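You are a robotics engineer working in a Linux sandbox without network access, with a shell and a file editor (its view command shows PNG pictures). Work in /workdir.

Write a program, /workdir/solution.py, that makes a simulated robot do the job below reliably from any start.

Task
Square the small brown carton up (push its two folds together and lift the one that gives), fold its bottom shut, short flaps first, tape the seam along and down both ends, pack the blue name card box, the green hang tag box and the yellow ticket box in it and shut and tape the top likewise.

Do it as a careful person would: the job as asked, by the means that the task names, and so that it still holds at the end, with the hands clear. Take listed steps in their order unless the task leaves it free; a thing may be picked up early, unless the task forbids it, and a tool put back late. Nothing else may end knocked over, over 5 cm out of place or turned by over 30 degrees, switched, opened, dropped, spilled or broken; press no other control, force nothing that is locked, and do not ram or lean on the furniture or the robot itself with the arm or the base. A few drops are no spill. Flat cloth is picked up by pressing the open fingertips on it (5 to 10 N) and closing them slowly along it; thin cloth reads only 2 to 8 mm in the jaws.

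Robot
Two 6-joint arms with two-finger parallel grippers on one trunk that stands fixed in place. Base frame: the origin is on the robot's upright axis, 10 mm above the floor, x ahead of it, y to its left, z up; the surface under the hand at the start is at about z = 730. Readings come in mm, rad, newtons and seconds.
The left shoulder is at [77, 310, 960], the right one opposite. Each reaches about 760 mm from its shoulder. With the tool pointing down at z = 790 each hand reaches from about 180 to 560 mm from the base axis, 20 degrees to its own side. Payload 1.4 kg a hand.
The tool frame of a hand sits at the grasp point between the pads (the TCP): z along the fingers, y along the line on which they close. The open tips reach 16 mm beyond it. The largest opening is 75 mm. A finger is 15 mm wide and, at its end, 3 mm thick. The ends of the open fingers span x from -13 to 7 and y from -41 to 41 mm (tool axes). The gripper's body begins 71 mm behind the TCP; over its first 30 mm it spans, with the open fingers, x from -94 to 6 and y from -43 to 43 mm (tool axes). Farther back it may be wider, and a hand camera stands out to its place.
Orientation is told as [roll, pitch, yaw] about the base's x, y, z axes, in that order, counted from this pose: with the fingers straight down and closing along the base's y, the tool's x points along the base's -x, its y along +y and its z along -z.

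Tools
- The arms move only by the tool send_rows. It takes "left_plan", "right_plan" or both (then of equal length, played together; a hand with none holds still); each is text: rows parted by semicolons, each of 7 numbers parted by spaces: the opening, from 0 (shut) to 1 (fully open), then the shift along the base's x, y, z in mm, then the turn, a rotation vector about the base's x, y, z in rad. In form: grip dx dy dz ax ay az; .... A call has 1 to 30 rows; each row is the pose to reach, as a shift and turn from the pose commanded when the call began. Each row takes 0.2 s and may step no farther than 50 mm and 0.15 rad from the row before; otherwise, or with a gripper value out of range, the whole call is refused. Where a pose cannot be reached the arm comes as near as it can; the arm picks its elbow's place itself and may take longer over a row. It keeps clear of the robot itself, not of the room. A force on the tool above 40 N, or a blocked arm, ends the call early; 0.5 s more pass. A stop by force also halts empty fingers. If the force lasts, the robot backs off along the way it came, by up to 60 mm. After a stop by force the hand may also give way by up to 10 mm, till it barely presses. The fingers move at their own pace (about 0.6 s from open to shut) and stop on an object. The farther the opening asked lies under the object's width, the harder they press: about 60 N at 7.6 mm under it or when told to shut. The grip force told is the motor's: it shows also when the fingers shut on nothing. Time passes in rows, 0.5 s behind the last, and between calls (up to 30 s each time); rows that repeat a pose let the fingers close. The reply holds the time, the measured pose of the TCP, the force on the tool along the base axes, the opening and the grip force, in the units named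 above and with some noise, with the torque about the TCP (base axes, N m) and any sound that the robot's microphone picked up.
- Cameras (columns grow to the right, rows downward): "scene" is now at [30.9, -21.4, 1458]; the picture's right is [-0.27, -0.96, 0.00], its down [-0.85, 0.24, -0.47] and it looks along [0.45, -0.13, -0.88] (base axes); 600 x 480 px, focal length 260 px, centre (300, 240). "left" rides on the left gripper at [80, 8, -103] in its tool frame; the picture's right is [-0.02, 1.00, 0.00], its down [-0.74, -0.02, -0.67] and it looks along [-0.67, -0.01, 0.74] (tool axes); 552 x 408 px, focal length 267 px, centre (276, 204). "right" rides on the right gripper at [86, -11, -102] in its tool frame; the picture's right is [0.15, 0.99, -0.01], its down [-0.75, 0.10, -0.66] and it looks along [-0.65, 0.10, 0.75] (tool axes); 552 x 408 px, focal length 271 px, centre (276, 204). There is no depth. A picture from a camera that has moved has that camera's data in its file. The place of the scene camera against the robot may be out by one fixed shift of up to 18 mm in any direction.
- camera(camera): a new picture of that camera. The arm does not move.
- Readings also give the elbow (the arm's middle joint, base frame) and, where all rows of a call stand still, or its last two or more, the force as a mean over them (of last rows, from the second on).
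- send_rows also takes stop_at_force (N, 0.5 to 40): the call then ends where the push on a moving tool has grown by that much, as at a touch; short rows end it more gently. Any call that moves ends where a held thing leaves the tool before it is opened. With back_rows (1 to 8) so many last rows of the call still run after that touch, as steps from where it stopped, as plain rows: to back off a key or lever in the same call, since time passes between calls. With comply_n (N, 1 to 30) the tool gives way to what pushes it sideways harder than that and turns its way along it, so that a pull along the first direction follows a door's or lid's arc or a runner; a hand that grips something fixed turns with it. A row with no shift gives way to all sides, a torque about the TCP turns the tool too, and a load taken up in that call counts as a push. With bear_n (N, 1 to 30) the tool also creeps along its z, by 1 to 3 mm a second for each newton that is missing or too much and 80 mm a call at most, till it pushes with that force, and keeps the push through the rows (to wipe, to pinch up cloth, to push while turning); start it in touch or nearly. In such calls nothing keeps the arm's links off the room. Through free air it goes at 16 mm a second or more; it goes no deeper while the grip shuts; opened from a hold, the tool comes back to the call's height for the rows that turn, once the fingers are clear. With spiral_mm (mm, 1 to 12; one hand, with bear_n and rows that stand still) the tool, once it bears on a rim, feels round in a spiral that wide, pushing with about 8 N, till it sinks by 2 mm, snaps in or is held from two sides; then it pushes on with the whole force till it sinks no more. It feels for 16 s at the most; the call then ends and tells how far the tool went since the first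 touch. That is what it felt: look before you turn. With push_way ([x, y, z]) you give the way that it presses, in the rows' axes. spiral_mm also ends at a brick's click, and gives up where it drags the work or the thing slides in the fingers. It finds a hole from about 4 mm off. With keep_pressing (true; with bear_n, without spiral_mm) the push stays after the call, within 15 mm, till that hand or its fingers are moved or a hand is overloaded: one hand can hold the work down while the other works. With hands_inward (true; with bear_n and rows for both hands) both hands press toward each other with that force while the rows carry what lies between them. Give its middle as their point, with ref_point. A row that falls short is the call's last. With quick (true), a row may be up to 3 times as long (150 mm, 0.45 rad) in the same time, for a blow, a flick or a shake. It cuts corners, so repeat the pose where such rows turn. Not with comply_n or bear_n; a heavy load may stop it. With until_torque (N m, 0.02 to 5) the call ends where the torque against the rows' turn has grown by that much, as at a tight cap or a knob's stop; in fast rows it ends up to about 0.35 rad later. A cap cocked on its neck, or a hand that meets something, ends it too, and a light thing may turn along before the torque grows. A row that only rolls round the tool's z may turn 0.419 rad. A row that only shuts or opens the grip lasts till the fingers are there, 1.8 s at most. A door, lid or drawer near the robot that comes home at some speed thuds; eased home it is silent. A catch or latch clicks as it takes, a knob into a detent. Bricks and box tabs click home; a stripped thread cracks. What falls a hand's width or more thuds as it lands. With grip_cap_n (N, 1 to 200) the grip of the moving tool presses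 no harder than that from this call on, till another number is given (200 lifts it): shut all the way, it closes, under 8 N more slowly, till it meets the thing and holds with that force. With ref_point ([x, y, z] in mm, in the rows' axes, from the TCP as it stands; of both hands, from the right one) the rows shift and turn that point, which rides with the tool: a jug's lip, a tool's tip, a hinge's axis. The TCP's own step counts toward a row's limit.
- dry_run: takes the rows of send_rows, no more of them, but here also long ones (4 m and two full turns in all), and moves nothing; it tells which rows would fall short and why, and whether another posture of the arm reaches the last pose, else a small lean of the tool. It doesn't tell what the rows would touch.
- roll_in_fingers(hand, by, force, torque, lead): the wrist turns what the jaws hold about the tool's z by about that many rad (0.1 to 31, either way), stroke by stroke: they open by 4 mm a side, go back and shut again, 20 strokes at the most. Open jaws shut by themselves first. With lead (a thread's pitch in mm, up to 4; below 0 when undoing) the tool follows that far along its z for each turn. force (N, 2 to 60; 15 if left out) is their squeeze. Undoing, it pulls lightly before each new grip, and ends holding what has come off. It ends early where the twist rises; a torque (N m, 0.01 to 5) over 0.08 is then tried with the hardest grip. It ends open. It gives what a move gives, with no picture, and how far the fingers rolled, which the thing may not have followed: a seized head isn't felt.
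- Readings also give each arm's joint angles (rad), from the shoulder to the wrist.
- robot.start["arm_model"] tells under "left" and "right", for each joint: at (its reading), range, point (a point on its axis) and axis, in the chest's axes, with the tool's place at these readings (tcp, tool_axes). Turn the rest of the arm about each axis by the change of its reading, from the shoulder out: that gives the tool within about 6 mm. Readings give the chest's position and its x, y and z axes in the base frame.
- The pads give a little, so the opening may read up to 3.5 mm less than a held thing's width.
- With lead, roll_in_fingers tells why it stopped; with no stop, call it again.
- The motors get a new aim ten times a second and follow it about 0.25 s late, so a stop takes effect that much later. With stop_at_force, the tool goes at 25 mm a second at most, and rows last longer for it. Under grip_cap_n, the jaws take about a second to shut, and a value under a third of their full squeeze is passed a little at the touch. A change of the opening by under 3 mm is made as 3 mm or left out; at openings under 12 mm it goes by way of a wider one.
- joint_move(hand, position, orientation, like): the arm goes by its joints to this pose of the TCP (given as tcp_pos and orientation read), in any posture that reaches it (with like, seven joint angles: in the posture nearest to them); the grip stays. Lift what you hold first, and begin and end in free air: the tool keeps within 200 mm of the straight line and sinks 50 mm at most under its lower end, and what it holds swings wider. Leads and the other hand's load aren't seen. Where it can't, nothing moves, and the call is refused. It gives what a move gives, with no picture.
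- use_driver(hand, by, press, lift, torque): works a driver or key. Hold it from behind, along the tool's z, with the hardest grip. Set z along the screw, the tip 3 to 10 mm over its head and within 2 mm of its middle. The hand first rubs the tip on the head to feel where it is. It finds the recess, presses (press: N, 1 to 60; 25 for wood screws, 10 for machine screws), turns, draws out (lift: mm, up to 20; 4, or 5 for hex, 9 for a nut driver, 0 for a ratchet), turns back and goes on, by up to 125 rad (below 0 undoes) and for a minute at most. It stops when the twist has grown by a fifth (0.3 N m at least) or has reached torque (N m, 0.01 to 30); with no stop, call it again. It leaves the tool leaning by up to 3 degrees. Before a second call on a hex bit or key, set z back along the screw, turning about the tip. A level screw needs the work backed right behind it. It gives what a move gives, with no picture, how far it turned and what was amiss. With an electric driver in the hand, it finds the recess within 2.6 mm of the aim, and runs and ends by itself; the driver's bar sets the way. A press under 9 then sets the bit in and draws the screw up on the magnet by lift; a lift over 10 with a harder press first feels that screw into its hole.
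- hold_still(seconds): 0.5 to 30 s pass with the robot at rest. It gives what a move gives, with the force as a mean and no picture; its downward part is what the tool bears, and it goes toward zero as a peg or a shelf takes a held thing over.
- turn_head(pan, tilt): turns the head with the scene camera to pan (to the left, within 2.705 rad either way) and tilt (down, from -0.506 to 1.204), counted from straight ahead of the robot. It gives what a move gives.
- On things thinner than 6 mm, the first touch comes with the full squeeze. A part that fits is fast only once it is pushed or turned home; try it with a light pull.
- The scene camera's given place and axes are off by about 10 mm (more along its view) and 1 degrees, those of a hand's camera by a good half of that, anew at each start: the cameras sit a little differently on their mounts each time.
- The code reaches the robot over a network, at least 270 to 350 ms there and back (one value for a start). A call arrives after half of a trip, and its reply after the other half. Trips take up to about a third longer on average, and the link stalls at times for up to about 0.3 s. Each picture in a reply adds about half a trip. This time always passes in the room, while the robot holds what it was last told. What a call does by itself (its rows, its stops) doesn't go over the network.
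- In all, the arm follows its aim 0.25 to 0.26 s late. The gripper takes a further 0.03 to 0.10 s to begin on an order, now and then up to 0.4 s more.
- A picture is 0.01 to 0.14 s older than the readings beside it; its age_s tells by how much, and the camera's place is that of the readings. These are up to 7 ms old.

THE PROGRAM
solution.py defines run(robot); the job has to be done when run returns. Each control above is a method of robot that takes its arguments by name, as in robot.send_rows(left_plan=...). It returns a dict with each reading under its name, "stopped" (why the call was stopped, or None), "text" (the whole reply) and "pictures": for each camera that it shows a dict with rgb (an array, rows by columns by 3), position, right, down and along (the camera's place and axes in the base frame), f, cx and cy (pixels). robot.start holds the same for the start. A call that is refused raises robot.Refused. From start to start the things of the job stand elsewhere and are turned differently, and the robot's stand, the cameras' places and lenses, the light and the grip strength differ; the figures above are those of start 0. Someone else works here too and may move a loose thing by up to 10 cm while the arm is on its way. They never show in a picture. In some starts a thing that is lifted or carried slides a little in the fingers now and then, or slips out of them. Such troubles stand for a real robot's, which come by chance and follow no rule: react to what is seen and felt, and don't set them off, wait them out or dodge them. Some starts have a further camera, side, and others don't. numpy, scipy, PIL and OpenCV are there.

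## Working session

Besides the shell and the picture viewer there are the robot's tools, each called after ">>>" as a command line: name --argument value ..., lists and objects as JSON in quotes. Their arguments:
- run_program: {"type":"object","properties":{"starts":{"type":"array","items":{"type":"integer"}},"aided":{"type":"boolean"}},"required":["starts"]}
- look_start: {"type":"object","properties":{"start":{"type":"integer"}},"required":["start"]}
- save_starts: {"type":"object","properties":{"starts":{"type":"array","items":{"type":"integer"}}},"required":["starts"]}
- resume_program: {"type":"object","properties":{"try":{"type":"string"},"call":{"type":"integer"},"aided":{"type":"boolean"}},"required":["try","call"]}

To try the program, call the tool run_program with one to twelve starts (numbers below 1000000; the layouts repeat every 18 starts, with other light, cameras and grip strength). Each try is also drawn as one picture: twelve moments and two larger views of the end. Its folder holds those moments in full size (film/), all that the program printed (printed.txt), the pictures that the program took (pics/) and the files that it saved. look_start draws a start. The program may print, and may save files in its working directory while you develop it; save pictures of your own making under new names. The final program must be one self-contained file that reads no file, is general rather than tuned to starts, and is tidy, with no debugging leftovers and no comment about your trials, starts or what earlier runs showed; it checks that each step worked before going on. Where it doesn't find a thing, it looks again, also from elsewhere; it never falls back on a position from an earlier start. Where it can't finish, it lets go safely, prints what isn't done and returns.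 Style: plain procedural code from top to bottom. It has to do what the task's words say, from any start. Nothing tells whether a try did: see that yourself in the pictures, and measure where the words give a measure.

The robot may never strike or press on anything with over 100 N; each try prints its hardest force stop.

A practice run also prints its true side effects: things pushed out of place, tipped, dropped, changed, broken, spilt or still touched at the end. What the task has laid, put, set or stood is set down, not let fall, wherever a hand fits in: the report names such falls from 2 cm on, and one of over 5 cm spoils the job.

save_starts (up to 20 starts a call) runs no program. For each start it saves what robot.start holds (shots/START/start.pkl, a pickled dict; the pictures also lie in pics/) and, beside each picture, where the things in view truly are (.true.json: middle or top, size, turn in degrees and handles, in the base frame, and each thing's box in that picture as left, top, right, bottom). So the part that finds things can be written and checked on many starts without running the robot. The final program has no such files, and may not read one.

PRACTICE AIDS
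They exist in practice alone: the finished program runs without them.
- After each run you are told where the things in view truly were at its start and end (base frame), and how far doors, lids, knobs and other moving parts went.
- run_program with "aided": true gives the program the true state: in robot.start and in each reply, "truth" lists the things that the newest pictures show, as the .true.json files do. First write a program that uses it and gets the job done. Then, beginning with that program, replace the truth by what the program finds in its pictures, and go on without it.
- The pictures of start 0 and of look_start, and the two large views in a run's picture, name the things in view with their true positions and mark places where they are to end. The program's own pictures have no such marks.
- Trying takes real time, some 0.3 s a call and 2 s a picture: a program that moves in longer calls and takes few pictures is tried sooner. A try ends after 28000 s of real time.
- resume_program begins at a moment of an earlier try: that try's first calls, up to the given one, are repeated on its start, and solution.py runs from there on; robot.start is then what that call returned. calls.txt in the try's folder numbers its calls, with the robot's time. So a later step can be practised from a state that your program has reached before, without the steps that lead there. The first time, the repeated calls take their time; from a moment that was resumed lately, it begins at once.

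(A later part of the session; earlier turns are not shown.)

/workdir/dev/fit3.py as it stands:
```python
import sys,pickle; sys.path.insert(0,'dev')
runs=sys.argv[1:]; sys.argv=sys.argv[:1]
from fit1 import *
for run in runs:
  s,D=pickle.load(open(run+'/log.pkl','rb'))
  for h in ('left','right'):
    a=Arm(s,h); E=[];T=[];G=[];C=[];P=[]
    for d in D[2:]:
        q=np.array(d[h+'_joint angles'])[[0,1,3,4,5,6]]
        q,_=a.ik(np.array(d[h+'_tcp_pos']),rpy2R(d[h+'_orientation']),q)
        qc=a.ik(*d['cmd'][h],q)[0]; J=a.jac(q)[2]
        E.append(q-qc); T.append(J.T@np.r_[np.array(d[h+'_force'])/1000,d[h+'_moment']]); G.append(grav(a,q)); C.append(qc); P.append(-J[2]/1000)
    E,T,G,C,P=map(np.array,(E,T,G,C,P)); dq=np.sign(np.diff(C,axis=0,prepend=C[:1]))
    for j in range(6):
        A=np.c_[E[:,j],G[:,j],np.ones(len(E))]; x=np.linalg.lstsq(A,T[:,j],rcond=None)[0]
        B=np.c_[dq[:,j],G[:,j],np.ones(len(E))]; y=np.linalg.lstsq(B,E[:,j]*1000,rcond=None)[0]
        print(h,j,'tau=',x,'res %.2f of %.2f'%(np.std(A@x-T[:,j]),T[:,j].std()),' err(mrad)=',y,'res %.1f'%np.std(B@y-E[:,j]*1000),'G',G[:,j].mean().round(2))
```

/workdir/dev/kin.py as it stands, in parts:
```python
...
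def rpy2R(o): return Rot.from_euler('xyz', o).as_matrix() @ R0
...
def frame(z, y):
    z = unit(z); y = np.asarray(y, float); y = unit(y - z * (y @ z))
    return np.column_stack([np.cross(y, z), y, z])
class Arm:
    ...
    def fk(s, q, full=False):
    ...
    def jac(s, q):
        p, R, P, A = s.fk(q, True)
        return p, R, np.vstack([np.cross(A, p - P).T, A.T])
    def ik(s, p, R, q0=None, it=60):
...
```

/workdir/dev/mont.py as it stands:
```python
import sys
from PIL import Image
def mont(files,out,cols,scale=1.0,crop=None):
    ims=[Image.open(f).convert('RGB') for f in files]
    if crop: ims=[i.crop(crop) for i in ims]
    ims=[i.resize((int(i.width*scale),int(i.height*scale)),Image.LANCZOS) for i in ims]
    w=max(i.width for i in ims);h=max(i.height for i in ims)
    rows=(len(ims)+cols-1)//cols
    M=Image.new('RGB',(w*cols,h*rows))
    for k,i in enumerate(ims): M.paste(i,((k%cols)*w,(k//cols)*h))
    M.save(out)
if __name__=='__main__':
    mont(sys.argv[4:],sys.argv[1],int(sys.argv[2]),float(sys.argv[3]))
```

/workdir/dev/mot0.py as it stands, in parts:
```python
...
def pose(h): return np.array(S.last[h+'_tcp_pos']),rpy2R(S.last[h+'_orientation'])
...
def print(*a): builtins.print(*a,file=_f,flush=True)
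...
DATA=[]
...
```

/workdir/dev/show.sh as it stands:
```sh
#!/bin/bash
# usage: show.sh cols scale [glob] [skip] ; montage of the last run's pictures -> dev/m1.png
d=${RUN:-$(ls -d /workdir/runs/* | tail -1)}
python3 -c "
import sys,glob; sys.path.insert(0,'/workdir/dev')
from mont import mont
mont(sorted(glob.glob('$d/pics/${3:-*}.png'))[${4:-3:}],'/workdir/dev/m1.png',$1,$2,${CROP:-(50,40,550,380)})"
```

```bash
cd /workdir; sed -n 1,25p dev/fit1.py; python3 dev/fit3.py runs/008_start12 runs/008_start30 2>&1 | tail -24; python3 - <<'E'
import pickle
s=pickle.load(open('/workdir/shots/0/start.pkl','rb'))
print(s['arm_model'])
E
```

```text
import sys,pickle; sys.path.insert(0,'dev')
from kin import *
np.set_printoptions(precision=2,suppress=True,linewidth=170)
def grav(a,q):
    p,R,P,A=a.fk(q,True)
    ms=[(1,1.47,(P[1]+P[2])/2),(2,0.98,(P[2]+P[3])/2),(3,0.47,P[3]+0.8*(P[4]-P[3])),(4,0.40,P[5]),(5,0.65,P[5]+R@[5,0,45])]
    t=np.zeros(6)
    for j,m,c in ms:
        for i in range(j+1): t[i]+=A[i]@np.cross(c-P[i],[0,0,-9.81*m])/1000
    return t
for run in sys.argv[1:]:
  s,D=pickle.load(open(run+'/log.pkl','rb'))
  for h,n in (('left','yell'),('right','blue')):
    a=Arm(s,h); X=[]
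    for d in D[2:]:
        T=d['truth']; T=T['things'] if isinstance(T,dict) else T
        t=[t for t in T if t['name'][:4]==n]
        q=np.array(d[h+'_joint angles'])[[0,1,3,4,5,6]]
        q,_=a.ik(np.array(d[h+'_tcp_pos']),rpy2R(d[h+'_orientation']),q)
        if t: X.append((q,grav(a,q),t[0],a.ik(*d['cmd'][h],q)[0]))
    def res(x,mode):
        r=[]
        for q,tau,t,_ in X:
            qq=q.copy()
            if 'o' in mode: qq=qq+np.radians(x[6:12])
left 0 tau= [ 2.08  0.   -0.04] res 0.25 of 0.25  err(mrad)= [-2.84  0.   -0.24] res 3.7 G 0.0
left 1 tau= [10.52  0.02  0.4 ] res 0.30 of 0.33  err(mrad)= [-9.12  0.33  4.23] res 6.2 G 5.42
left 2 tau= [31.7   0.06 -0.  ] res 0.37 of 0.49  err(mrad)= [-8.6   0.86  4.28] res 5.2 G 5.13
left 3 tau= [ 0.04  0.34 -0.16] res 0.25 of 0.29  err(mrad)= [ -6.99  32.25 -12.97] res 10.3 G 1.11
left 4 tau= [2.77 0.25 0.02] res 0.15 of 0.18  err(mrad)= [-6.24 44.67  0.1 ] res 4.7 G 0.03
left 5 tau= [2.29 2.12 0.  ] res 0.05 of 0.08  err(mrad)= [ -7.47 268.27  -1.24] res 6.2 G -0.0
right 0 tau= [ 9.16  0.   -0.01] res 0.28 of 0.28  err(mrad)= [-4.96  0.    0.29] res 3.8 G 0.0
right 1 tau= [12.73  0.04  0.26] res 0.26 of 0.29  err(mrad)= [-7.32 -0.6   8.88] res 5.8 G 4.57
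right 2 tau= [29.84  0.07 -0.1 ] res 0.30 of 0.45  err(mrad)= [-9.69  2.32 -3.08] res 5.6 G 5.35
right 3 tau= [ 0.78  0.2  -0.  ] res 0.24 of 0.27  err(mrad)= [ -6.66  27.43 -13.04] res 9.7 G 0.9
right 4 tau= [2.02 0.36 0.02] res 0.14 of 0.21  err(mrad)= [-10.13  50.65   1.37] res 6.5 G 0.0
right 5 tau= [ 2.96  2.54 -0.01] res 0.05 of 0.08  err(mrad)= [ -6.52 232.07  -0.16] res 6.5 G -0.0
left 0 tau= [-5.71  0.   -0.  ] res 0.31 of 0.32  err(mrad)= [-2.49  0.    1.23] res 4.1 G 0.0
left 1 tau= [8.11 0.03 0.36] res 0.31 of 0.33  err(mrad)= [-9.63  0.92  0.42] res 6.0 G 5.41
left 2 tau= [28.91  0.05 -0.08] res 0.39 of 0.48  err(mrad)= [-8.16  1.85  0.39] res 5.3 G 5.12
left 3 tau= [-0.4   0.31 -0.18] res 0.24 of 0.27  err(mrad)= [ -7.04  30.76 -13.4 ] res 9.6 G 1.11
left 4 tau= [-1.51  0.55  0.02] res 0.17 of 0.21  err(mrad)= [-4.3  44.17  0.98] res 4.7 G 0.03
left 5 tau= [ 0.66  1.95 -0.  ] res 0.05 of 0.07  err(mrad)= [ -4.48 251.7    0.92] res 6.9 G -0.0
right 0 tau= [11.57  0.   -0.01] res 0.24 of 0.24  err(mrad)= [-3.39  0.    0.01] res 4.0 G 0.0
right 1 tau= [12.05  0.06  0.21] res 0.29 of 0.33  err(mrad)= [-7.01 -0.12  6.02] res 5.5 G 4.54
right 2 tau= [24.18  0.09 -0.12] res 0.41 of 0.49  err(mrad)= [-8.22  3.14 -6.23] res 5.6 G 5.34
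right 3 tau= [3.74 0.13 0.04] res 0.26 of 0.29  err(mrad)= [ -4.64  26.49 -10.1 ] res 10.6 G 0.9
right 4 tau= [3.08 0.34 0.03] res 0.12 of 0.20  err(mrad)= [-8.06 47.05  0.64] res 6.5 G 0.01
right 5 tau= [1.5  2.87 0.  ] res 0.06 of 0.08  err(mrad)= [ -4.94 214.64  -2.36] res 5.6 G -0.0
{'left': {'at': [-0.51574, 0.08971, 0.0, 1.76174, 1.29364, 1.5783, -0.51348], 'range': [[-2.58309, 3.01942], [-1.53589, 2.05949], [0.0, 0.0], [0.03491, 3.05433], [-1.53589, 1.53589], [0.03491, 3.10669], [-2.05949, 2.05949]], 'point': [[60.0, 300.0, -40.9], [77.4, 309.8, 0.0], [77.4, 309.8, 0.0], [98.0, 321.5, 262.9], [317.2, 445.8, 252.7], [351.4, 465.2, 178.6], [316.8, 445.9, 143.4]], 'axis': [[0.0, 0.0, -1.0], [-0.4932, 0.8699, 0.0], [0.0, 0.0, 0.0], [-0.4932, 0.8699, 0.0], [-0.4932, 0.8699, 0.0], [0.8699, 0.4932, -0.0035], [0.0067, -0.0047, 1.0]], 'slides': [False, False, False, False, False, False, False], 'tcp': [271.9, 446.4, 12.7], 'tool_axes': [[-1.0, -0.0023, 0.0067], [-0.0023, 1.0, 0.0048], [-0.0067, 0.0047, -1.0]]}, 'right': {'at': [0.53948, 0.26948, 0.0, 1.45892, 1.40167, 1.55788, 0.53547], 'range': [[-2.58309, 3.01942], [-1.53589, 2.05949], [0.0, 0.0], [0.03491, 3.05433], [-1.53589, 1.53589], [0.03491, 3.10669], [-2.05949, 2.05949]], 'point': [[60.0, -300.0, -40.9], [77.1, -289.7, 0.0], [77.1, -289.7, 0.0], [137.4, -253.6, 254.5], [353.1, -124.5, 275.3], [387.7, -103.8, 201.8], [354.0, -123.4, 166.0]], 'axis': [[0.0, 0.0, 1.0], [-0.5137, 0.8579, 0.0], [0.0, 0.0, 0.0], [-0.5137, 0.8579, 0.0], [-0.5137, 0.8579, 0.0], [-0.8579, -0.5137, -0.0115], [0.0033, 0.017, -0.9999]], 'slides': [False, False, False, False, False, False, False], 'tcp': [310.4, -121.4, 34.9], 'tool_axes': [[-1.0, -0.0041, -0.0033], [-0.0042, 0.9998, 0.017], [0.0033, 0.017, -0.9999]]}}
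```

```bash
cd /workdir
cat > dev/fit4.py <<'E'
import sys,pickle; sys.path.insert(0,'dev')
from kin import *
np.set_printoptions(precision=3,suppress=True,linewidth=170)
KP=np.array([80,80,80,10,10,10.])
for run in sys.argv[1:]:
  s,D=pickle.load(open(run+'/log.pkl','rb'))
  for h in ('left','right'):
    a=Arm(s,h); A=[];b=[];pq=None
    for d in D[1:]:
        q=np.array(d[h+'_joint angles'])[[0,1,3,4,5,6]]
        q,_=a.ik(np.array(d[h+'_tcp_pos']),rpy2R(d[h+'_orientation']),q)
        qc=a.ik(*d['cmd'][h],q)[0]; p,R,J=a.jac(q); g=np.array([0,0,-9.81])
        if pq is not None:
            cols=[J[:3].T@g/1000/KP]+[J[3:].T@np.cross(R[:,i],g)/1000/KP for i in range(3)]
            M=np.c_[np.array(cols).T,-np.diag(np.clip((q-pq)/0.01,-1,1))]
            A.append(M); b.append(q-qc)
        pq=q
    A=np.array(A);b=np.array(b)
    for nm,sl in (('small',slice(0,None,2)),('big',slice(1,None,2))):
        x=np.linalg.lstsq(A[sl].reshape(-1,10),b[sl].ravel(),rcond=None)[0]; r=(b[sl]-A[sl]@x)*1000
        print(h,nm,x[:4],(x[4:]*1000).round(1),'mean',r.mean(0).round(1),'sd',r.std(0).round(1))
E
python3 dev/fit4.py runs/008_start12 runs/008_start30
```

```text
left small [0.165 0.117 0.931 5.043] [2.9 9.7 9.1 9.2 6.7 8.2] mean [ 0.3 -2.1  1.5  0.4  0.6 -2. ] sd [2.8 4.6 5.  7.5 4.5 5.3]
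left big [ 0.178 -1.925  2.098 -0.875] [3.1 9.5 9.6 5.  6.  8.9] mean [-0.6 -1.3  2.4 -0.7  0.1 -1.5] sd [ 4.2  6.3  5.1 10.8  4.4  7.3]
right small [0.18  3.796 0.193 1.206] [ 5.6  8.1 10.3  7.   9.7  5.7] mean [ 0.2 -0.4  2.3 -1.3  0.9  1.2] sd [3.4 5.1 6.3 7.9 4.6 6.3]
right big [ 0.144  3.106 -0.866  6.456] [ 4.6  8.3  9.6  5.5 10.6  6.3] mean [ 0.   1.9  4.6 -3.5  0.6 -1.3] sd [3.8 6.  4.9 8.1 5.6 7. ]
left small [ 0.191 -1.122  0.275 -1.918] [2.5 9.5 8.2 6.2 5.  5.8] mean [ 0.9 -2.5  1.8  0.2  0.8  0.6] sd [3.5 5.5 3.9 8.6 4.3 5.2]
left big [ 0.189 -0.57   0.5   -5.981] [2.3 8.1 8.9 8.7 4.7 4.1] mean [ 1.8 -1.8  3.4 -1.5  1.4  0.6] sd [4.7 7.6 6.5 8.6 4.6 8. ]
right small [ 0.194  3.015  0.933 -3.228] [3.8 8.  9.8 6.7 8.1 4.5] mean [ 0.1 -1.9  3.6 -0.8 -0.5 -1.4] sd [3.2 5.2 4.5 5.9 5.2 5. ]
right big [ 0.198  1.67  -0.76  -5.445] [3.4 6.8 8.  2.5 8.  3.9] mean [-0.1 -0.1  3.5 -1.3  0.2 -2.2] sd [ 4.5  5.2  6.2 10.4  5.4  6.7]
```

```bash
cd /workdir; mkdir -p src; cat > src/a_motion.py <<'E'
from types import SimpleNamespace as Record

import cv2
import numpy as np
from scipy import ndimage
from scipy.optimize import least_squares
from scipy.spatial.transform import Rotation

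# Lengths are in mm, angles in rad and forces in N, in the robot's base frame.
HANDS = ("left", "right")
SIDE = {"left": 1, "right": -1}
X, Y, Z = np.eye(3)
NONE = np.zeros(3)
DEG = np.pi / 180

S = Record()  # the robot, its last readings and what is known of the room


class Failed(Exception):
    """A step did not work and could not be put right."""


# ---------------------------------------------------------------- geometry

def unit(v):
    return np.asarray(v, float) / np.linalg.norm(v)


def cross(a, b):
    return np.array([a[1] * b[2] - a[2] * b[1], a[2] * b[0] - a[0] * b[2], a[0] * b[1] - a[1] * b[0]])


def turn(vector):
    return cv2.Rodrigues(np.asarray(vector, float))[0]


def turn_vector(R):
    return Rotation.from_matrix(R).as_rotvec()


def heading(angle):
    return np.array([np.cos(angle), np.sin(angle), 0.0])


def bearing(v):
    return np.arctan2(v[1], v[0])


def wrap(angle, period=2 * np.pi):
    return (angle + period / 2) % period - period / 2


def tool_axes(along, camera_side):
    """Tool orientation with the fingers along one direction and the camera toward another."""
    z = unit(along)
    x = unit(camera_side - z * (camera_side @ z))
    return np.column_stack([x, cross(z, x), z])


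# ---------------------------------------------------------------- the arms
# Joints: azimuth, shoulder, elbow, wrist pitch, wrist side lean, roll.

LOW = np.array([-2.58, -1.535, 0.30, -1.535, -1.535, -2.059])
HIGH = np.array([2.58, 2.059, 3.054, 1.535, 1.535, 2.059])
STIFFNESS = np.array([80, 80, 80, 10, 10, 10]) * 1000.0
GEAR_GIVE = np.array([0.04, 0.04, 0.04, 0.4, 0.4, 0.4]) * DEG / 1000
FRICTION = np.array([3.5, 9, 9, 7, 7, 6]) / 1000
UPPER_ARM, FOREARM, FOREARM_BEND = 264.0, np.hypot(245, 60), np.arctan2(60, 245)
TOOL_DOWN = np.diag([-1.0, 1.0, -1.0])
TIP = np.array([-3.0, 0.0, 16.0])
HAND_SAG = 1.8


def chain(hand, q):
    """TCP, tool axes, and each joint's place and axis."""
    ahead, left = heading(q[0]), heading(q[0] + np.pi / 2)
    root = np.array([60.0, 300.0 * SIDE[hand], 960.0])
    shoulder = root + 20 * ahead
    elbow = shoulder + UPPER_ARM * (np.sin(q[1]) * ahead + np.cos(q[1]) * Z)
    slope = q[1] + q[2] - FOREARM_BEND
    wrist = elbow + FOREARM * (np.sin(slope) * ahead + np.cos(slope) * Z)
    pitch = q[1] + q[2] + q[3]
    link = np.sin(pitch) * ahead + np.cos(pitch) * Z
    under = np.cos(pitch) * ahead - np.sin(pitch) * Z
    knuckle = wrist + 74 * link
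    z = np.cos(q[4]) * link + np.sin(q[4]) * left
    x = np.cos(q[5]) * under + np.sin(q[5]) * cross(z, under)
    return (knuckle + 166.2 * z + 44 * x, np.column_stack([x, cross(z, x), z]),
            np.array([root, shoulder, elbow, wrist, knuckle, knuckle]), np.array([Z, left, left, left, -under, z]))


def joints_for(hand, p, R):
    """The one posture that gives this pose. Beyond reach, the elbow angle comes out below its range."""
    z = R[:, 2]
    w = p - 166.2 * z - 44 * R[:, 0] - [60, 300 * SIDE[hand], 960]
    azimuth = bearing(w)
    ahead, left = heading(azimuth), heading(azimuth + np.pi / 2)
    pitch = wrap(np.arctan2(-z[2], z @ ahead) - 1) + 1
    r, v = w @ ahead - 20 - 74 * np.cos(pitch), w[2] + 74 * np.sin(pitch)
    d = np.clip(np.hypot(r, v), 30, UPPER_ARM + FOREARM - 0.01)
    shoulder = np.arctan2(r, v) - np.arccos((UPPER_ARM ** 2 + d * d - FOREARM ** 2) / (2 * UPPER_ARM * d))
    elbow = np.pi + FOREARM_BEND - np.arccos((UPPER_ARM ** 2 + FOREARM ** 2 - d * d) / (2 * UPPER_ARM * FOREARM))
    under = -np.sin(pitch) * ahead - np.cos(pitch) * Z
    return np.array([azimuth, shoulder, elbow - max(0, np.hypot(r, v) - d) / 100, pitch + np.pi / 2 - shoulder - elbow,
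                     np.arcsin(np.clip(z @ left, -1, 1)), np.arctan2(cross(under, R[:, 0]) @ z, under @ R[:, 0])])


def joint_margin(q):
    return np.minimum(q - LOW, HIGH - q).min()


def torques(links, force, place):
    return np.einsum("ij,ij->i", links[3], np.cross(place - links[2], force))


def own_weight(links):
    p, R, at, _ = links
    masses = ((2, 14.4, (at[1] + at[2]) / 2), (3, 9.6, (at[2] + at[3]) / 2), (4, 4.6, 0.2 * at[3] + 0.8 * at[4]),
              (6, 10.3, at[5] + 63 * R[:, 2]))
    return sum(torques(links, -weight * Z, place) * (np.arange(6) < count) for count, weight, place in masses)


def load_torques(hand, links):
    weight, place = S.arm[hand].load
    return torques(links, -weight * Z, links[0] + links[1] @ place)


def reading_error(hand, q):
    """What the true joint angles have over those that are read."""
    links = chain(hand, q)
    return S.arm[hand].offset + GEAR_GIVE * (own_weight(links) + load_torques(hand, links))


def read_pose(hand):
    return (np.array(S.now[hand + "_tcp_pos"], float),
            Rotation.from_euler("xyz", S.now[hand + "_orientation"]).as_matrix() @ TOOL_DOWN)


def read_joints(hand):
    return joints_for(hand, *read_pose(hand))


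def true_pose(hand, q=None):
    q = read_joints(hand) if q is None else q
    p, R = chain(hand, q + reading_error(hand, q))[:2]
    return p + S.arm[hand].shift, R


def where(hand, point=TIP):
    p, R = true_pose(hand)
    return p + R @ point


def aim(place, R, opening=0.0, push=NONE, point=TIP):
    """A goal for a hand: its point (tool axes) at this place, pushing with this force; opening in mm."""
    return Record(place=np.array(place, float), R=R, opening=opening, push=np.array(push, float), point=point)


def changed(goal, shift=NONE, **values):
    return Record(**{**vars(goal), "place": goal.place + shift, **values})


def posture(hand, goal):
    return joints_for(hand, goal.place - goal.R @ goal.point - S.arm[hand].shift, goal.R)


def reach_margin(hand, goals):
    return min(joint_margin(posture(hand, goal) - S.arm[hand].offset) for goal in goals)


def command_for(hand, goal):
    """The pose to command so that the soft joints come to rest at the goal and push as it says."""
    arm = S.arm[hand]
    q = posture(hand, goal)
    links = chain(hand, q)
    q = q - reading_error(hand, q)
    arm.sense = np.clip(arm.sense + (q - arm.wanted) / 0.003, -1, 1)
    arm.wanted = q
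    effort = (torques(links, goal.push, goal.place) + torques(links, HAND_SAG * Z, links[0])
              - load_torques(hand, links))
    q = q + effort / STIFFNESS + FRICTION * arm.sense + arm.trim
    return chain(hand, np.clip(q, LOW + 0.01, HIGH - 0.01))[:2]


def play(paths, **options):
    """Sends one goal a row to each hand. Tells whether all rows were played."""
    count = max(len(path) for path in paths.values())
    for first in range(0, count, 30):
        plans, ends = {}, {}
        for hand, path in paths.items():
            p0, R0 = S.arm[hand].command
            rows = []
            for i in range(first, min(first + 30, count)):
                goal = path[min(i, len(path) - 1)]
                p, R = command_for(hand, goal)
                rows.append(np.r_[goal.opening / 75, p - p0, turn_vector(R @ R0.T)])
            plans[hand + "_plan"] = ";".join(" ".join("%.5f" % v for v in row) for row in rows)
            ends[hand] = (p, R), goal
        S.now = S.robot.send_rows(**plans, **options)
        if S.now["stopped"] or "out of reach" in S.now["text"]:
            for hand, (_, goal) in ends.items():
                take_stock(hand, goal)
            return False
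        for hand, (command, goal) in ends.items():
            S.arm[hand].command, S.arm[hand].goal = command, goal
    return True


def take_stock(hand, goal):
    """At the start and after a stop, the arm is commanded to where it stands."""
    arm = S.arm[hand]
    arm.command, arm.wanted, arm.sense = read_pose(hand), read_joints(hand), np.zeros(6)
    arm.goal = aim(where(hand, goal.point), true_pose(hand)[1], goal.opening, point=goal.point)


def between(hand, a, b, part, by_joints):
    if by_joints:
        p, R = chain(hand, (1 - part) * posture(hand, a) + part * posture(hand, b))[:2]
        place = p + R @ b.point
    else:
        place = (1 - part) * (a.place + a.R @ (b.point - a.point)) + part * b.place
        R = turn(part * turn_vector(b.R @ a.R.T)) @ a.R
    return aim(place, R, b.opening, (1 - part) * a.push + part * b.push, b.point)


def rows_needed(hand, a, b, step, by_joints):
    """So many rows keep each step within step mm, and its turn and change of force in proportion."""
    goals = [between(hand, a, b, part, by_joints) for part in np.linspace(0, 1, 5)]
    need = 0
    for g, h in zip(goals, goals[1:]):
        shift = max(np.linalg.norm(h.place - g.place), np.linalg.norm(h.place - g.place - (h.R - g.R) @ b.point))
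        angle = np.linalg.norm(turn_vector(h.R @ g.R.T))
        force = np.linalg.norm(h.push - g.push)
        need = max(need, max(shift / step, angle / min(0.09, 0.03 + step / 300)) + force / 2.5)
    return max(1, int(np.ceil(4 * need)))


def move(step=30, by_joints=False, options=None, **goals):
    """Moves one hand, or both in step, through a goal or a list of goals."""
    goals = {hand: goal if isinstance(goal, list) else [goal] for hand, goal in goals.items()}
    paths = {hand: [] for hand in goals}
    last = {hand: S.arm[hand].goal for hand in goals}
    for stage in zip(*goals.values()):
        stage = dict(zip(goals, stage))
        count = max(rows_needed(hand, last[hand], stage[hand], step, by_joints) for hand in stage)
        for hand in stage:
            paths[hand] += [between(hand, last[hand], stage[hand], (i + 1) / count, by_joints) for i in range(count)]
        last = stage
    return play(paths, **(options or {}))


def settle(*hands, within=1.5, rounds=3):
    """In free air: trims the commands till the readings agree with the goals."""
    for _ in range(rounds):
        off = [h for h in hands if np.linalg.norm(where(h, S.arm[h].goal.point) - S.arm[h].goal.place) > within]
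        if not off:
            return
        for hand in off:
            arm = S.arm[hand]
            error = arm.wanted - read_joints(hand)
            arm.trim = np.clip(arm.trim + 0.8 * error, -0.04, 0.04)
            arm.sense = np.where(np.abs(error) > 0.002, 0.5 * (arm.sense + np.sign(error)), arm.sense)
        play({hand: [S.arm[hand].goal] for hand in off})


def wake(robot):
    S.robot, S.now = robot, robot.start
    S.arm = {hand: Record(offset=np.zeros(6), shift=NONE, trim=np.zeros(6), load=(0.0, NONE)) for hand in HANDS}
    for hand in HANDS:
        take_stock(hand, aim(NONE, TOOL_DOWN, min(75.0, S.now[hand + "_width"])))

E
cat > dev/dbg.py <<'E'

# ---- debug layer (development only)
import builtins, pickle, copy
np.set_printoptions(precision=2,suppress=True,linewidth=200)
_f=open('out.txt','w'); DATA=[]; VERB=[1]; CALLS=[0]
def print(*a): builtins.print(*a,file=_f,flush=True)
class Spy:
    def __init__(s,r): s.r=r; s.start=r.start; s.Refused=r.Refused; s.truth=r.start.get('truth')
    def __getattr__(s,n):
        def f(**k):
            o=getattr(s.r,n)(**k); CALLS[0]+=1; s.truth=o.get('truth',s.truth); return o
        return f
def things():
    T=S.robot.truth; return (T['things'] if isinstance(T,dict) else T) or []
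def truth(name):
    for t in things():
        if t['name']==name: return t
def pic(c): return S.robot.camera(camera=c)['pictures'][c]
def angles(tag='',*cams):
    for c in cams: pic(c)
    o=[]
    for t in things():
        n=t['name']
        if 'now' in t and 'carton' in n: o.append(''.join(w[0] for w in n.split()[3:])+'=%.0f'%t['now'])
        elif n in('small brown carton','red tape gun'): o.append('%s%s y%.0f t%.0f'%(n[0].upper(),np.array(t['centre']).astype(int),t['yaw'],t['tilt']))
        elif 'tape' in n: o.append(str(t))
    print('##',CALLS[0],tag,S.now['time_s'],' '.join(sorted(o)))
_play=play
def play(paths,**o):
    ok=_play(paths,**o)
    ex=[l for l in S.now['text'].split('\n') if not l.startswith(('left_','right_','time_s','chest','head','left joints','right joints'))]
    if not ok or ex: print('NOTE',CALLS[0],S.now['stopped'],ex)
    for h,p in paths.items():
        g=p[-1]; m=[np.minimum(q-LOW,HIGH-q) for q in (posture(h,x)-S.arm[h].offset for x in p)]; m=np.min(m,0)
        if m.min()<0.02: print('LIMIT',CALLS[0],h,m)
        if VERB[0]: print('  ',CALLS[0],h[0],g.place.round(0),'err',(where(h,g.point)-g.place).round(1),'F',np.round(S.now[h+'_force']))
    return ok
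def save(tag):
    pickle.dump({k:v for k,v in vars(S).items() if k not in('robot',)}|{'calls':CALLS[0]},open('state_%s.pkl'%tag,'wb')); print('SAVED',tag,'call',CALLS[0])
def restore(robot,blob):
    import base64,zlib
    d=pickle.loads(zlib.decompress(base64.b64decode(blob))); CALLS[0]=d.pop('calls'); vars(S).update(d); S.robot=robot
E
python3 - <<'E'
import sys,pickle; sys.path.insert(0,'dev'); sys.path.insert(0,'src')
import kin; from a_motion import *
s=pickle.load(open('shots/3/start.pkl','rb'))
for h in HANDS:
    a=kin.Arm(s,h); q=np.array([0.4,0.7,1.1,0.5,0.9,-1.2]); p,R=a.fk(q); qq=joints_for(h,p,R); L=chain(h,qq); print(qq.round(3),np.abs(L[0]-p).max(),np.abs(L[1]-R).max())
    F=np.array([1,2,3.]); print((torques(L,F,L[0])-[F@(chain(h,qq+1e-6*e)[0]-L[0])/1e-6 for e in np.eye(6)]).round(2))
E
cat runs/014_start30/calls.txt | head -8 | cut -c1-150
```

```text
[-0.4    0.701  1.099  0.5   -0.671  1.2  ] 2.2737367544323206e-13 6.661338147750939e-16
[-0.  0. -0. -0. -0. -0.]
[ 0.4    0.7    1.1    0.5    0.671 -1.2  ] 1.1368683772161603e-13 6.661338147750939e-16
[ 0.  0.  0. -0. -0. -0.]
1 3.2 s send_rows
2 4.7 s turn_head
3 5.0 s camera
4 10.1 s send_rows
5 11.3 s send_rows
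6 12.4 s send_rows
7 12.8 s camera
8 15.3 s send_rows
```

```bash
cd /workdir
cat > dev/e5.py <<'E'
def run(robot):
    robot=Spy(robot); wake(robot); zt=737
    c=np.array([332,-135,zt]); u=heading(-93*DEG)
    lean=lambda s,t,u: tool_axes(s*u*np.sin(t*DEG)-Z*np.cos(t*DEG),-cross(Z,u))
    def press(c,u,h,f): return dict(left=aim(c-70*u+h*Z,lean(1,15,u),push=-f*Z),right=aim(c+130*u+h*Z,lean(-1,15,u),push=-f*Z))
    move(by_joints=True,**press(c,u,60,0)); settle(*HANDS); move(step=10,**press(c,u,8,0)); move(**press(c,u,8,5)); angles('pressed','scene')
    c=np.array([410,-80,zt]); u=-Y
    move(step=6,**press(c,u,8,5)); angles('dragged'); move(step=10,**press(c,u,50,0)); angles('up','scene')
    t=truth('small brown carton'); c=np.array(t['centre']); c[2]=zt; u=heading(t['yaw']*DEG)
    LP=np.array([-3,-16.5,16]); w=30
    L=aim(c-128*u+40*Z,lean(1,38,u)); R=aim(c+268*u+40*Z,lean(-1,38,u),w,point=LP)
    move(left=L,right=R); settle(*HANDS)
    move(step=6,left=changed(L,-40*Z,push=-3*Z),right=changed(R,-40*Z,push=-3*Z))
    zl,zr=where('left')[2],where('right',LP)[2]; print('table',zl,zr)
    lw=lambda: truth('small brown carton left wall')['now']
    for hz in (6,8,4):
        L=aim(c-125*u+(zl-zt+1)*Z,lean(1,38,u)); R=aim(c+265*u+(zr-zt+hz)*Z,lean(-1,38,u),w,point=LP)
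        move(step=6,left=L,right=R); settle('right',within=1)
        move(step=3,left=changed(L,22*u,push=-1*Z),right=changed(R,-22*u))
        A,B=where('left'),where('right',LP); print('heights',A[2]-zl,B[2]-zr,np.linalg.norm(A-B))
        for f,up in ((8,0),(16,6),(24,10),(28,14)):
            move(step=6,left=aim(A,L.R,push=f*u-6*Z),right=aim(B+up*Z,R.R,w,-f*u+Z,LP)); angles(str((hz,f,up))); print('D',np.linalg.norm(where('left')-where('right',LP)))
            if lw()>5: break
        if lw()>4: break
    pic('scene')
    if lw()<=4: return
    H=B-141*u-5*Z
    def st(d,f,down=0):
        T=H+141*(u*np.cos(d*DEG)+Z*np.sin(d*DEG)); n=unit(T-A)
        return aim(A,lean(1,np.interp(d,[40,90],[38,55]),u),push=f*n*[1,1,0]-8*Z),aim(T,lean(-1,np.interp(d,[0,45,90,130],[38,55,48,42]),u),w,-f*n-down*Z,LP)
    for d,f,dn in ((12,22,0),(25,15,0),(40,10,0),(55,7,0),(70,5,1),(85,4,2),(98,3,6)):
        l,r=st(d,f,dn); move(step=5,left=l,right=r); angles(str(d)); print('D',np.linalg.norm(where('left')-where('right',LP)))
    pic('scene'); pic('right')
    move(step=10,left=[changed(l,push=NONE),changed(l,-20*u+20*Z,push=NONE),changed(l,-120*u+130*Z,push=NONE)])
    for d in (110,120,130): move(step=5,right=st(d,1,6)[1]); angles(str(d))
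    pic('scene')
    for d,dn in ((115,3),(100,1),(90,0)): move(step=5,right=st(d,0,dn)[1]); angles(str(d))
    move(step=10,right=changed(S.arm['right'].goal,40*u+30*Z)); angles('free','scene'); robot.hold_still(seconds=10); angles('later'); save('sq')
E
cat src/a_motion.py dev/dbg.py dev/e5.py > solution.py
```

```text
(no output)
```

>>> run_program --starts '[4]' --aided true

```text
start 4: the program ran to its end; ended at 69 s after 42 calls; force stops 0; side effects: none; picture: runs/015_start4/film.png
truly, at the start (base frame, mm): small brown carton middle [332.0, -135.0, 739.0], turned -93.0 degrees; blue name card box middle [216.0, 116.0, 753.0], turned -56.0 degrees; small brown carton inside top [293.0, -133.0, 810.0], turned -93.0 degrees; green hang tag box middle [467.0, 128.0, 753.0], turned -155.0 degrees; yellow ticket box middle [349.0, 198.0, 753.0], turned 151.0 degrees; small brown carton left wall middle [334.0, -95.0, 745.0], turned to 2.0 degrees (shut 90.0, open 0.0); small brown carton left bottom flap middle [257.0, -91.0, 745.0], turned to 0.0 degrees (shut 90.0, open 0.0); small brown carton front bottom flap middle [251.0, -131.0, 739.0], turned to 0.0 degrees (shut 90.0, open 0.0); small brown carton left top flap middle [412.0, -100.0, 745.0], turned to 0.0 degrees (shut 90.0, open 0.0); small brown carton front top flap middle [413.0, -140.0, 739.0], turned to 0.0 degrees (shut 90.0, open 0.0); small brown carton back wall middle [324.0, -275.0, 747.0], turned to 178.0 degrees (shut 90.0, open 0.0); small brown carton back bottom flap middle [243.0, -270.0, 747.0], turned to 0.0 degrees (shut 90.0, open 0.0); small brown carton back top flap middle [405.0, -280.0, 747.0], turned to 0.0 degrees (shut 90.0, open 0.0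); leaflet middle [698.0, -227.0, 870.0], turned -92.0 degrees
truly, at the end (base frame, mm): small brown carton middle [388.0, -61.0, 739.0], turned -97.0 degrees; blue name card box middle [216.0, 116.0, 753.0], turned -56.0 degrees; small brown carton inside top [349.0, -57.0, 810.0], turned -97.0 degrees; green hang tag box middle [467.0, 127.0, 753.0], turned -155.0 degrees; yellow ticket box middle [349.0, 198.0, 753.0], turned 151.0 degrees; small brown carton left wall middle [393.0, -22.0, 745.0], turned to 2.0 degrees (shut 90.0, open 0.0); small brown carton right wall middle [366.0, -240.0, 741.0], turned to 2.0 degrees (shut 90.0, open 0.0); small brown carton back wall middle [371.0, -200.0, 747.0], turned to 178.0 degrees (shut 90.0, open 0.0); small brown carton left bottom flap middle [316.0, -12.0, 745.0], turned to 0.0 degrees (shut 90.0, open 0.0); small brown carton left top flap middle [470.0, -31.0, 745.0], turned to 0.0 degrees (shut 90.0, open 0.0); small brown carton front bottom flap middle [308.0, -52.0, 739.0], turned to 0.0 degrees (shut 90.0, open 0.0); small brown carton right bottom flap middle [290.0, -231.0, 741.0], turned to -0.0 degrees (shut 90.0, open 0.0); small brown carton front top flap middle [469.0, -71.0, 739.0], turned to 0.2 degrees (shut 90.0, open 0.0); small brown carton back bottom flap middle [291.0, -190.0, 747.0], turned to 0.1 degrees (shut 90.0, open 0.0); small brown carton right top flap middle [443.0, -249.0, 741.0], turned to -0.0 degrees (shut 90.0, open 0.0); small brown carton back top flap middle [452.0, -210.0, 747.0], turned to 0.0 degrees (shut 90.0, open 0.0)
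truly, parts that move: small brown carton left wall turns from 90 (shut) to 0 (open) degrees: 2 at the start, 2 to 2.1 on the way, 2 at the end; small brown carton left bottom flap turns from 90 (shut) to 0 (open) degrees: 0 at the start, 0 to 0 on the way, 0 at the end; small brown carton front bottom flap turns from 90 (shut) to 0 (open) degrees: 0 at the start, 0 to 0 on the way, 0 at the end; small brown carton left top flap turns from 90 (shut) to 0 (open) degrees: 0 at the start, 0 to 0 on the way, 0 at the end; small brown carton front top flap turns from 90 (shut) to 0 (open) degrees: 0 at the start, 0 to 0.2 on the way, 0.2 at the end; small brown carton back wall turns from 90 (shut) to 0 (open) degrees: 178 at the start, 178 to 178 on the way, 178 at the end; small brown carton back bottom flap turns from 90 (shut) to 0 (open) degrees: 0 at the start, 0 to 0.1 on the way, 0.1 at the end; small brown carton back top flap turns from 90 (shut) to 0 (open) degrees: 0 at the start, 0 to 0 on the way, 0 at the end
```

```bash
cd /workdir; d=$(ls -d runs/* | tail -1); sed 's/ [a-z][bt]f=-\?0//g' $d/out.txt | cut -c1-250; CROP="(150,100,500,360)" dev/show.sh 3 1.4 '*scene' 1:
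```

```text
   1 l [336. -65. 797.] err [ 2.3 -3.3 10.1] F [-2.  2.  1.]
   1 r [ 325. -265.  797.] err [0.  1.1 1.4] F [2. 0. 0.]
   2 l [336. -65. 797.] err [ 1.6 -3.   4.9] F [ 2. -0.  1.]
   2 r [ 325. -265.  797.] err [-0.8  0.2  0.1] F [1. 0. 0.]
   3 l [336. -65. 797.] err [-0.9  0.3 -0.9] F [ 2. -2.  0.]
   4 l [336. -65. 745.] err [-3.3  1.2  2.1] F [0. 1. 3.]
   4 r [ 325. -265.  745.] err [-1.   0.1  4.7] F [-1. -0.  4.]
   5 l [336. -65. 745.] err [-3.2  1.9  0.5] F [1. 0. 9.]
   5 r [ 325. -265.  745.] err [-1.1 -0.3  4.5] F [-1.  0.  9.]
## 6 pressed 7.9 R[ 333 -542  766] y7 t0 S[ 332 -135  739] y-93 t0 bw=178 lw=2
   7 l [410. -10. 745.] err [-18.7  -3.4  -1.8] F [-4.  1.  6.]
   7 r [ 410. -210.  745.] err [-27.  -11.9   4.7] F [-4. -2.  6.]
## 7 dragged 12.6 R[ 333 -542  766] y7 t0 S[385 -93 739] y-93 t0 bw=178 lw=2
   8 l [410. -10. 787.] err [-7.1 -1.2 -9.5] F [-2. -1. -1.]
   8 r [ 410. -210.  787.] err [ 0.1 -0.1  0.1] F [-1.  0. -0.]
## 9 up 14.8 R[ 333 -542  766] y7 t0 S[387 -91 739] y-93 t0 bw=178 lw=2
   10 l [394.  37. 777.] err [-9.5  1.2 -8.6] F [-2.  0. -1.]
   10 r [ 373. -359.  777.] err [-0.6  1.6  4.5] F [-2.  1.  1.]
   11 l [394.  37. 777.] err [-0.6  0.4 -2.2] F [ 1. -1. -0.]
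   11 r [ 373. -359.  777.] err [-0.6  0.7  1.1] F [-3.  1.  0.]
   12 l [394.  37. 777.] err [-0.1  0.2 -0.8] F [1. 0. 0.]
   13 r [ 373. -359.  777.] err [ 1.6 -0.5 -0.4] F [-2.  1. -0.]
   14 l [394.  37. 737.] err [-0.9  0.9  5.5] F [-2. -0.  6.]
   14 r [ 373. -359.  737.] err [ 1.5 -3.4  6.9] F [-1. -1. 10.]
table 742.506075091616 743.8980549387379
   15 l [394.  34. 744.] err [ 2.6 -0.2  4.2] F [-0.  1.  0.]
   15 r [ 373. -356.  750.] err [-3.2 -0.1 -4.9] F [-0.  1. -0.]
   16 r [ 373. -356.  750.] err [-1.2  1.4 -1.5] F [ 1. -1. -0.]
   17 r [ 373. -356.  750.] err [-1.2  0.9  0.2] F [ 2.  0. -1.]
   18 r [ 373. -356.  750.] err [-0.7  1.1  0.2] F [-1.  1. -0.]
   19 l [392.  12. 744.] err [3.8 0.6 2.9] F [ 0. -0. -0.]
   19 r [ 374. -334.  750.] err [ 1.8 -1.3  0.8] F [ 3. -2. -1.]
heights 3.9043939019761638 6.795699924948053 347.9773952576576
   20 l [396.  12. 746.] err [ -2.1 -13.9   1.1] F [-1.  1.  1.]
   20 r [ 376. -335.  751.] err [ 0.2 31.2 20.6] F [-1.  0. -0.]
## 20 (6, 8, 0) 31.5 R[ 333 -542  766] y7 t0 S[387 -93 739] y-93 t0 bw=178 lw=2
D 303.70409884952494
   21 l [396.  12. 746.] err [ -4.8 -45.1  18.9] F [-0.  1.  0.]
   21 r [ 376. -335.  757.] err [-5.6 63.  36.3] F [-1. -0. -1.]
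## 21 (6, 16, 6) 33.3 R[ 333 -542  766] y7 t0 S[387 -93 739] y-93 t0 bw=178 lw=2
D 241.82160400113756
   22 l [396.  12. 746.] err [-12.6 -71.8  38.5] F [-0.  0.  0.]
   22 r [ 376. -335.  761.] err [-10.5  90.9  55.8] F [ 2. -1. -2.]
## 22 (6, 24, 10) 34.9 R[ 333 -542  766] y7 t0 S[387 -93 739] y-93 t0 bw=178 lw=2
D 188.16281481399963
   23 l [396.  12. 746.] err [-17.5 -83.6  47.8] F [-0.  1.  0.]
   23 r [ 376. -335.  765.] err [-12.7 104.2  64.8] F [ 1. -2. -1.]
## 23 (6, 28, 14) 36.3 R[ 333 -542  766] y7 t0 S[387 -93 739] y-93 t0 bw=178 lw=2
D 164.10399663107418
   24 l [394.  34. 744.] err [ 0.8 -3.5  2.4] F [ 1. -1. -1.]
   24 r [ 373. -356.  752.] err [ 4.2 -0.7  5.3] F [ 2. -0.  1.]
   25 r [ 373. -356.  752.] err [ 3.3 -2.1  1.9] F [ 1. -1. -0.]
   26 r [ 373. -356.  752.] err [-1.4 -0.8 -0.9] F [-0.  1.  1.]
   27 r [ 373. -356.  752.] err [-1.2  0.4 -0.5] F [-1.  0.  1.]
   28 l [392.  12. 744.] err [2.9 1.2 2.8] F [-2.  1.  1.]
   28 r [ 374. -334.  752.] err [-2.8  0.4 -4.4] F [ 2. -2. -0.]
heights 3.80063180287209 3.572035277585769 347.16124019662857
   29 l [395.  13. 746.] err [ 1.1 -1.7 -1.4] F [-2.  8.  3.]
   29 r [ 371. -333.  747.] err [-4.2  6.4  1.4] F [ 0. -8. -1.]
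## 29 (8, 8, 0) 47.5 R[ 333 -542  766] y7 t0 S[387 -88 739] y-94 t0 bw=178 lw=2
D 339.53911306205265
   30 l [395.  13. 746.] err [ 1.6 -4.4 -0.1] F [-0. 16.  5.]
   30 r [ 371. -333.  753.] err [-5.6  8.4  0.8] F [ -1. -15.  -1.]
## 30 (8, 16, 6) 49.4 R[ 333 -542  766] y7 t0 S[386 -88 740] y-94 t1 bw=178 lw=2
D 335.0598496451305
   31 l [395.  13. 746.] err [ 1.9 -6.1  0.7] F [-0. 21.  3.]
   31 r [ 371. -333.  757.] err [-7.8 10.6  2. ] F [ -2. -22.  -1.]
## 31 (8, 24, 10) 51.0 R[ 333 -542  766] y7 t0 S[386 -87 741] y-94 t1 bw=178 lw=2
D 331.57973490445397
   32 l [395.  13. 746.] err [ 1.9 -7.8  1.5] F [ 1. 26.  4.]
   32 r [ 371. -333.  761.] err [-7.8 11.6  3. ] F [ -2. -26.  -0.]
## 32 (8, 28, 14) 52.4 R[ 333 -542  766] y7 t0 S[386 -87 743] y-94 t2 bw=178 lw=2
D 329.05339766320503
   33 l [394.  34. 744.] err [-0.6 -5.1  3.9] F [ 2. -0. -1.]
   33 r [ 373. -356.  748.] err [-4.5  3.8  0.2] F [-3.  2.  1.]
   34 r [ 373. -356.  748.] err [ 0.4  0.  -1.4] F [-1.  0.  1.]
   35 r [ 373. -356.  748.] err [ 3.  -1.8  0.2] F [-2.  4.  1.]
   36 r [ 373. -356.  748.] err [ 2.3 -1.4 -0. ] F [0. 1. 0.]
   37 l [392.  12. 744.] err [4.6 0.4 3.8] F [-1.  1.  1.]
   37 r [ 374. -334.  748.] err [-1.8 -0.  -3.5] F [ 1. -1. -1.]
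heights 4.839870746263955 0.5221943843627059 346.82925872041505
   38 l [397.  12. 747.] err [  0.4 -13.    0.9] F [-1.  2.  1.]
   38 r [ 372. -334.  744.] err [-5.2 27.2 11.8] F [ 2. -2. -1.]
## 38 (4, 8, 0) 63.7 R[ 333 -542  766] y7 t0 S[388 -65 739] y-97 t0 bw=178 lw=2
D 307.29823415855856
   39 l [397.  12. 747.] err [ -7.6 -42.8  16.4] F [-1.  1.  0.]
   39 r [ 372. -334.  750.] err [-15.2  65.3  31.2] F [ 2. -1. -2.]
## 39 (4, 16, 6) 65.7 R[ 333 -542  766] y7 t0 S[388 -61 739] y-97 t0 bw=178 lw=2
D 240.6880600704292
   40 l [397.  12. 747.] err [-12.8 -70.8  36.5] F [-1.  1.  1.]
   40 r [ 372. -334.  754.] err [-18.1  91.7  50.2] F [ 1. -2. -1.]
## 40 (4, 24, 10) 67.3 R[ 333 -542  766] y7 t0 S[388 -61 739] y-97 t0 bw=178 lw=2
D 187.09262128954492
   41 l [397.  12. 747.] err [-18.2 -83.9  46.6] F [ 0.  1. -1.]
   41 r [ 372. -334.  758.] err [-19.6 104.3  60.8] F [ 1. -1. -0.]
## 41 (4, 28, 14) 68.7 R[ 333 -542  766] y7 t0 S[388 -61 739] y-97 t0 bw=178 lw=2
D 161.821087277521
```

```bash
cd /workdir
cat > dev/e6.py <<'E'
def run(robot):
    robot=Spy(robot); wake(robot); VERB[0]=0
    move(by_joints=True,**{h:aim([380,SIDE[h]*200,850],tool_axes([0.2,-SIDE[h]*0.6,-0.8],-X)) for h in HANDS})
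    q={h:joints_for(h,*S.arm[h].command) for h in HANDS}; log=[]; sg=np.array([1,-1,1,-1,1,1])
    def step(d,n):
        pl={}
        for h in HANDS:
            p0,R0=chain(h,q[h])[:2]; rows=[]
            for i in range(n):
                p,R=chain(h,q[h]+sg*d*(i+1)/n)[:2]; rows.append(np.r_[0,p-p0,turn_vector(R@R0.T)])
            q[h]=q[h]+sg*d; pl[h+'_plan']=';'.join(' '.join('%.5f'%v for v in r) for r in rows)
        S.now=robot.send_rows(**pl); log.append([d,n]+[np.r_[q[h]*sg,read_joints(h)*sg,S.now[h+'_force'],S.now[h+'_moment']] for h in HANDS])
    for d,n,k in ((.003,1,16),(-.003,1,16),(0,5,2),(.012,1,14),(-.012,1,14),(.04,4,6),(-.04,4,6),(.04,1,6),(-.04,1,6),(.12,2,2),(-.12,2,2),(.12,12,2),(-.12,12,2),(0,5,2)):
        for i in range(k): step(d,n)
    pickle.dump(log,open('log.pkl','wb'))
E
cat src/a_motion.py dev/dbg.py dev/e6.py > solution.py
cat > dev/plot.py <<'E'
import numpy as np,cv2
COL=[(0,0,255),(255,0,0),(0,160,0),(0,160,255),(200,0,200),(0,0,0)]
def panel(series,w=520,h=260,title=''):
    im=np.full((h,w,3),255,np.uint8); xs=np.concatenate([s[0] for s in series]); ys=np.concatenate([s[1] for s in series])
    x0,x1,y0,y1=xs.min(),xs.max(),ys.min(),ys.max()
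    f=lambda x,y:(int(10+(x-x0)/(x1-x0+1e-9)*(w-20)),int(h-10-(y-y0)/(y1-y0+1e-9)*(h-30)))
    cv2.line(im,f(x0,0),f(x1,0),(180,180,180))
    for (x,y),c in zip(series,COL):
        P=[f(a,b) for a,b in zip(x,y)]
        for a,b in zip(P,P[1:]): cv2.line(im,a,b,c)
        for a in P: cv2.circle(im,a,1,c,-1)
    cv2.putText(im,'%s x%.3g..%.3g y%.3g..%.3g'%(title,x0,x1,y0,y1),(5,13),0,0.45,(0,0,0)); return im
def grid(ps,cols,out='/workdir/dev/m1.png'): cv2.imwrite(out,np.vstack([np.hstack(ps[k:k+cols]) for k in range(0,len(ps),cols)]))
E
```

```text
(no output)
```

>>> run_program --starts '[10]'

```text
start 10: the program ran to its end; ended at 132 s after 97 calls; force stops 0; side effects: none; picture: runs/016_start10/film.png
truly, at the start (base frame, mm): blue name card box middle [427.0, 174.0, 753.0], turned -113.0 degrees; small brown carton inside top [425.0, -19.0, 808.0], turned 164.0 degrees; green hang tag box middle [230.0, 212.0, 753.0], turned 32.0 degrees; yellow ticket box middle [344.0, 302.0, 753.0], turned -26.0 degrees; small brown carton back wall middle [280.0, -19.0, 745.0], turned to 178.0 degrees (shut 90.0, open 0.0); small brown carton back top flap middle [258.0, -98.0, 745.0], turned to 0.0 degrees (shut 90.0, open 0.0); small brown carton back bottom flap middle [302.0, 59.0, 745.0], turned to 0.0 degrees (shut 90.0, open 0.0); small brown carton front top flap middle [393.0, -135.0, 737.0], turned to 0.0 degrees (shut 90.0, open 0.0); small brown carton left wall middle [453.0, -68.0, 743.0], turned to 2.0 degrees (shut 90.0, open 0.0); small brown carton front bottom flap middle [437.0, 21.0, 737.0], turned to 0.0 degrees (shut 90.0, open 0.0); small brown carton left top flap middle [433.0, -142.0, 743.0], turned to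 0.0 degrees (shut 90.0, open 0.0); small brown carton left bottom flap middle [474.0, 7.0, 743.0], turned to 0.0 degrees (shut 90.0, open 0.0)
truly, at the end (base frame, mm): blue name card box middle [427.0, 174.0, 753.0], turned -113.0 degrees; small brown carton inside top [425.0, -19.0, 808.0], turned 164.0 degrees; green hang tag box middle [230.0, 212.0, 753.0], turned 32.0 degrees; yellow ticket box middle [344.0, 302.0, 753.0], turned -26.0 degrees; small brown carton front top flap middle [393.0, -135.0, 737.0], turned to 0.0 degrees (shut 90.0, open 0.0); small brown carton left top flap middle [433.0, -142.0, 743.0], turned to 0.0 degrees (shut 90.0, open 0.0); small brown carton back top flap middle [258.0, -98.0, 745.0], turned to 0.0 degrees (shut 90.0, open 0.0); small brown carton left wall middle [453.0, -68.0, 743.0], turned to 2.0 degrees (shut 90.0, open 0.0); small brown carton back bottom flap middle [302.0, 59.0, 745.0], turned to 0.0 degrees (shut 90.0, open 0.0); small brown carton front bottom flap middle [437.0, 21.0, 737.0], turned to 0.0 degrees (shut 90.0, open 0.0); small brown carton back wall middle [280.0, -19.0, 745.0], turned to 178.0 degrees (shut 90.0, open 0.0); small brown carton left bottom flap middle [474.0, 7.0, 743.0], turned to 0.0 degrees (shut 90.0, open 0.0); red tape gun middle [459.0, -450.0, 764.0], turned -61.0 degrees; leaflet middle [693.0, 11.0, 868.0], turned -83.0 degrees
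truly, parts that move: small brown carton back wall turns from 90 (shut) to 0 (open) degrees: 178 at the start, 178 to 178 on the way, 178 at the end; small brown carton back top flap turns from 90 (shut) to 0 (open) degrees: 0 at the start, 0 to 0 on the way, 0 at the end; small brown carton back bottom flap turns from 90 (shut) to 0 (open) degrees: 0 at the start, 0 to 0 on the way, 0 at the end; small brown carton front top flap turns from 90 (shut) to 0 (open) degrees: 0 at the start, 0 to 0 on the way, 0 at the end; small brown carton left wall turns from 90 (shut) to 0 (open) degrees: 2 at the start, 2 to 2 on the way, 2 at the end; small brown carton front bottom flap turns from 90 (shut) to 0 (open) degrees: 0 at the start, 0 to 0 on the way, 0 at the end; small brown carton left top flap turns from 90 (shut) to 0 (open) degrees: 0 at the start, 0 to 0 on the way, 0 at the end; small brown carton left bottom flap turns from 90 (shut) to 0 (open) degrees: 0 at the start, 0 to 0 on the way, 0 at the end
```

```bash
cd /workdir; python3 - <<'E'
import sys,pickle; sys.path.insert(0,'dev')
from plot import *
L=pickle.load(open('runs/016_start10/log.pkl','rb')); A=[np.array([l[k] for l in L]) for k in (2,3)]
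grid([panel([(np.arange(len(a)),(a[:,6+j]-a[:,j])*1000) for a in A],title='j%d'%j) for j in range(6)],3)
E
```

```text
(no output)
```

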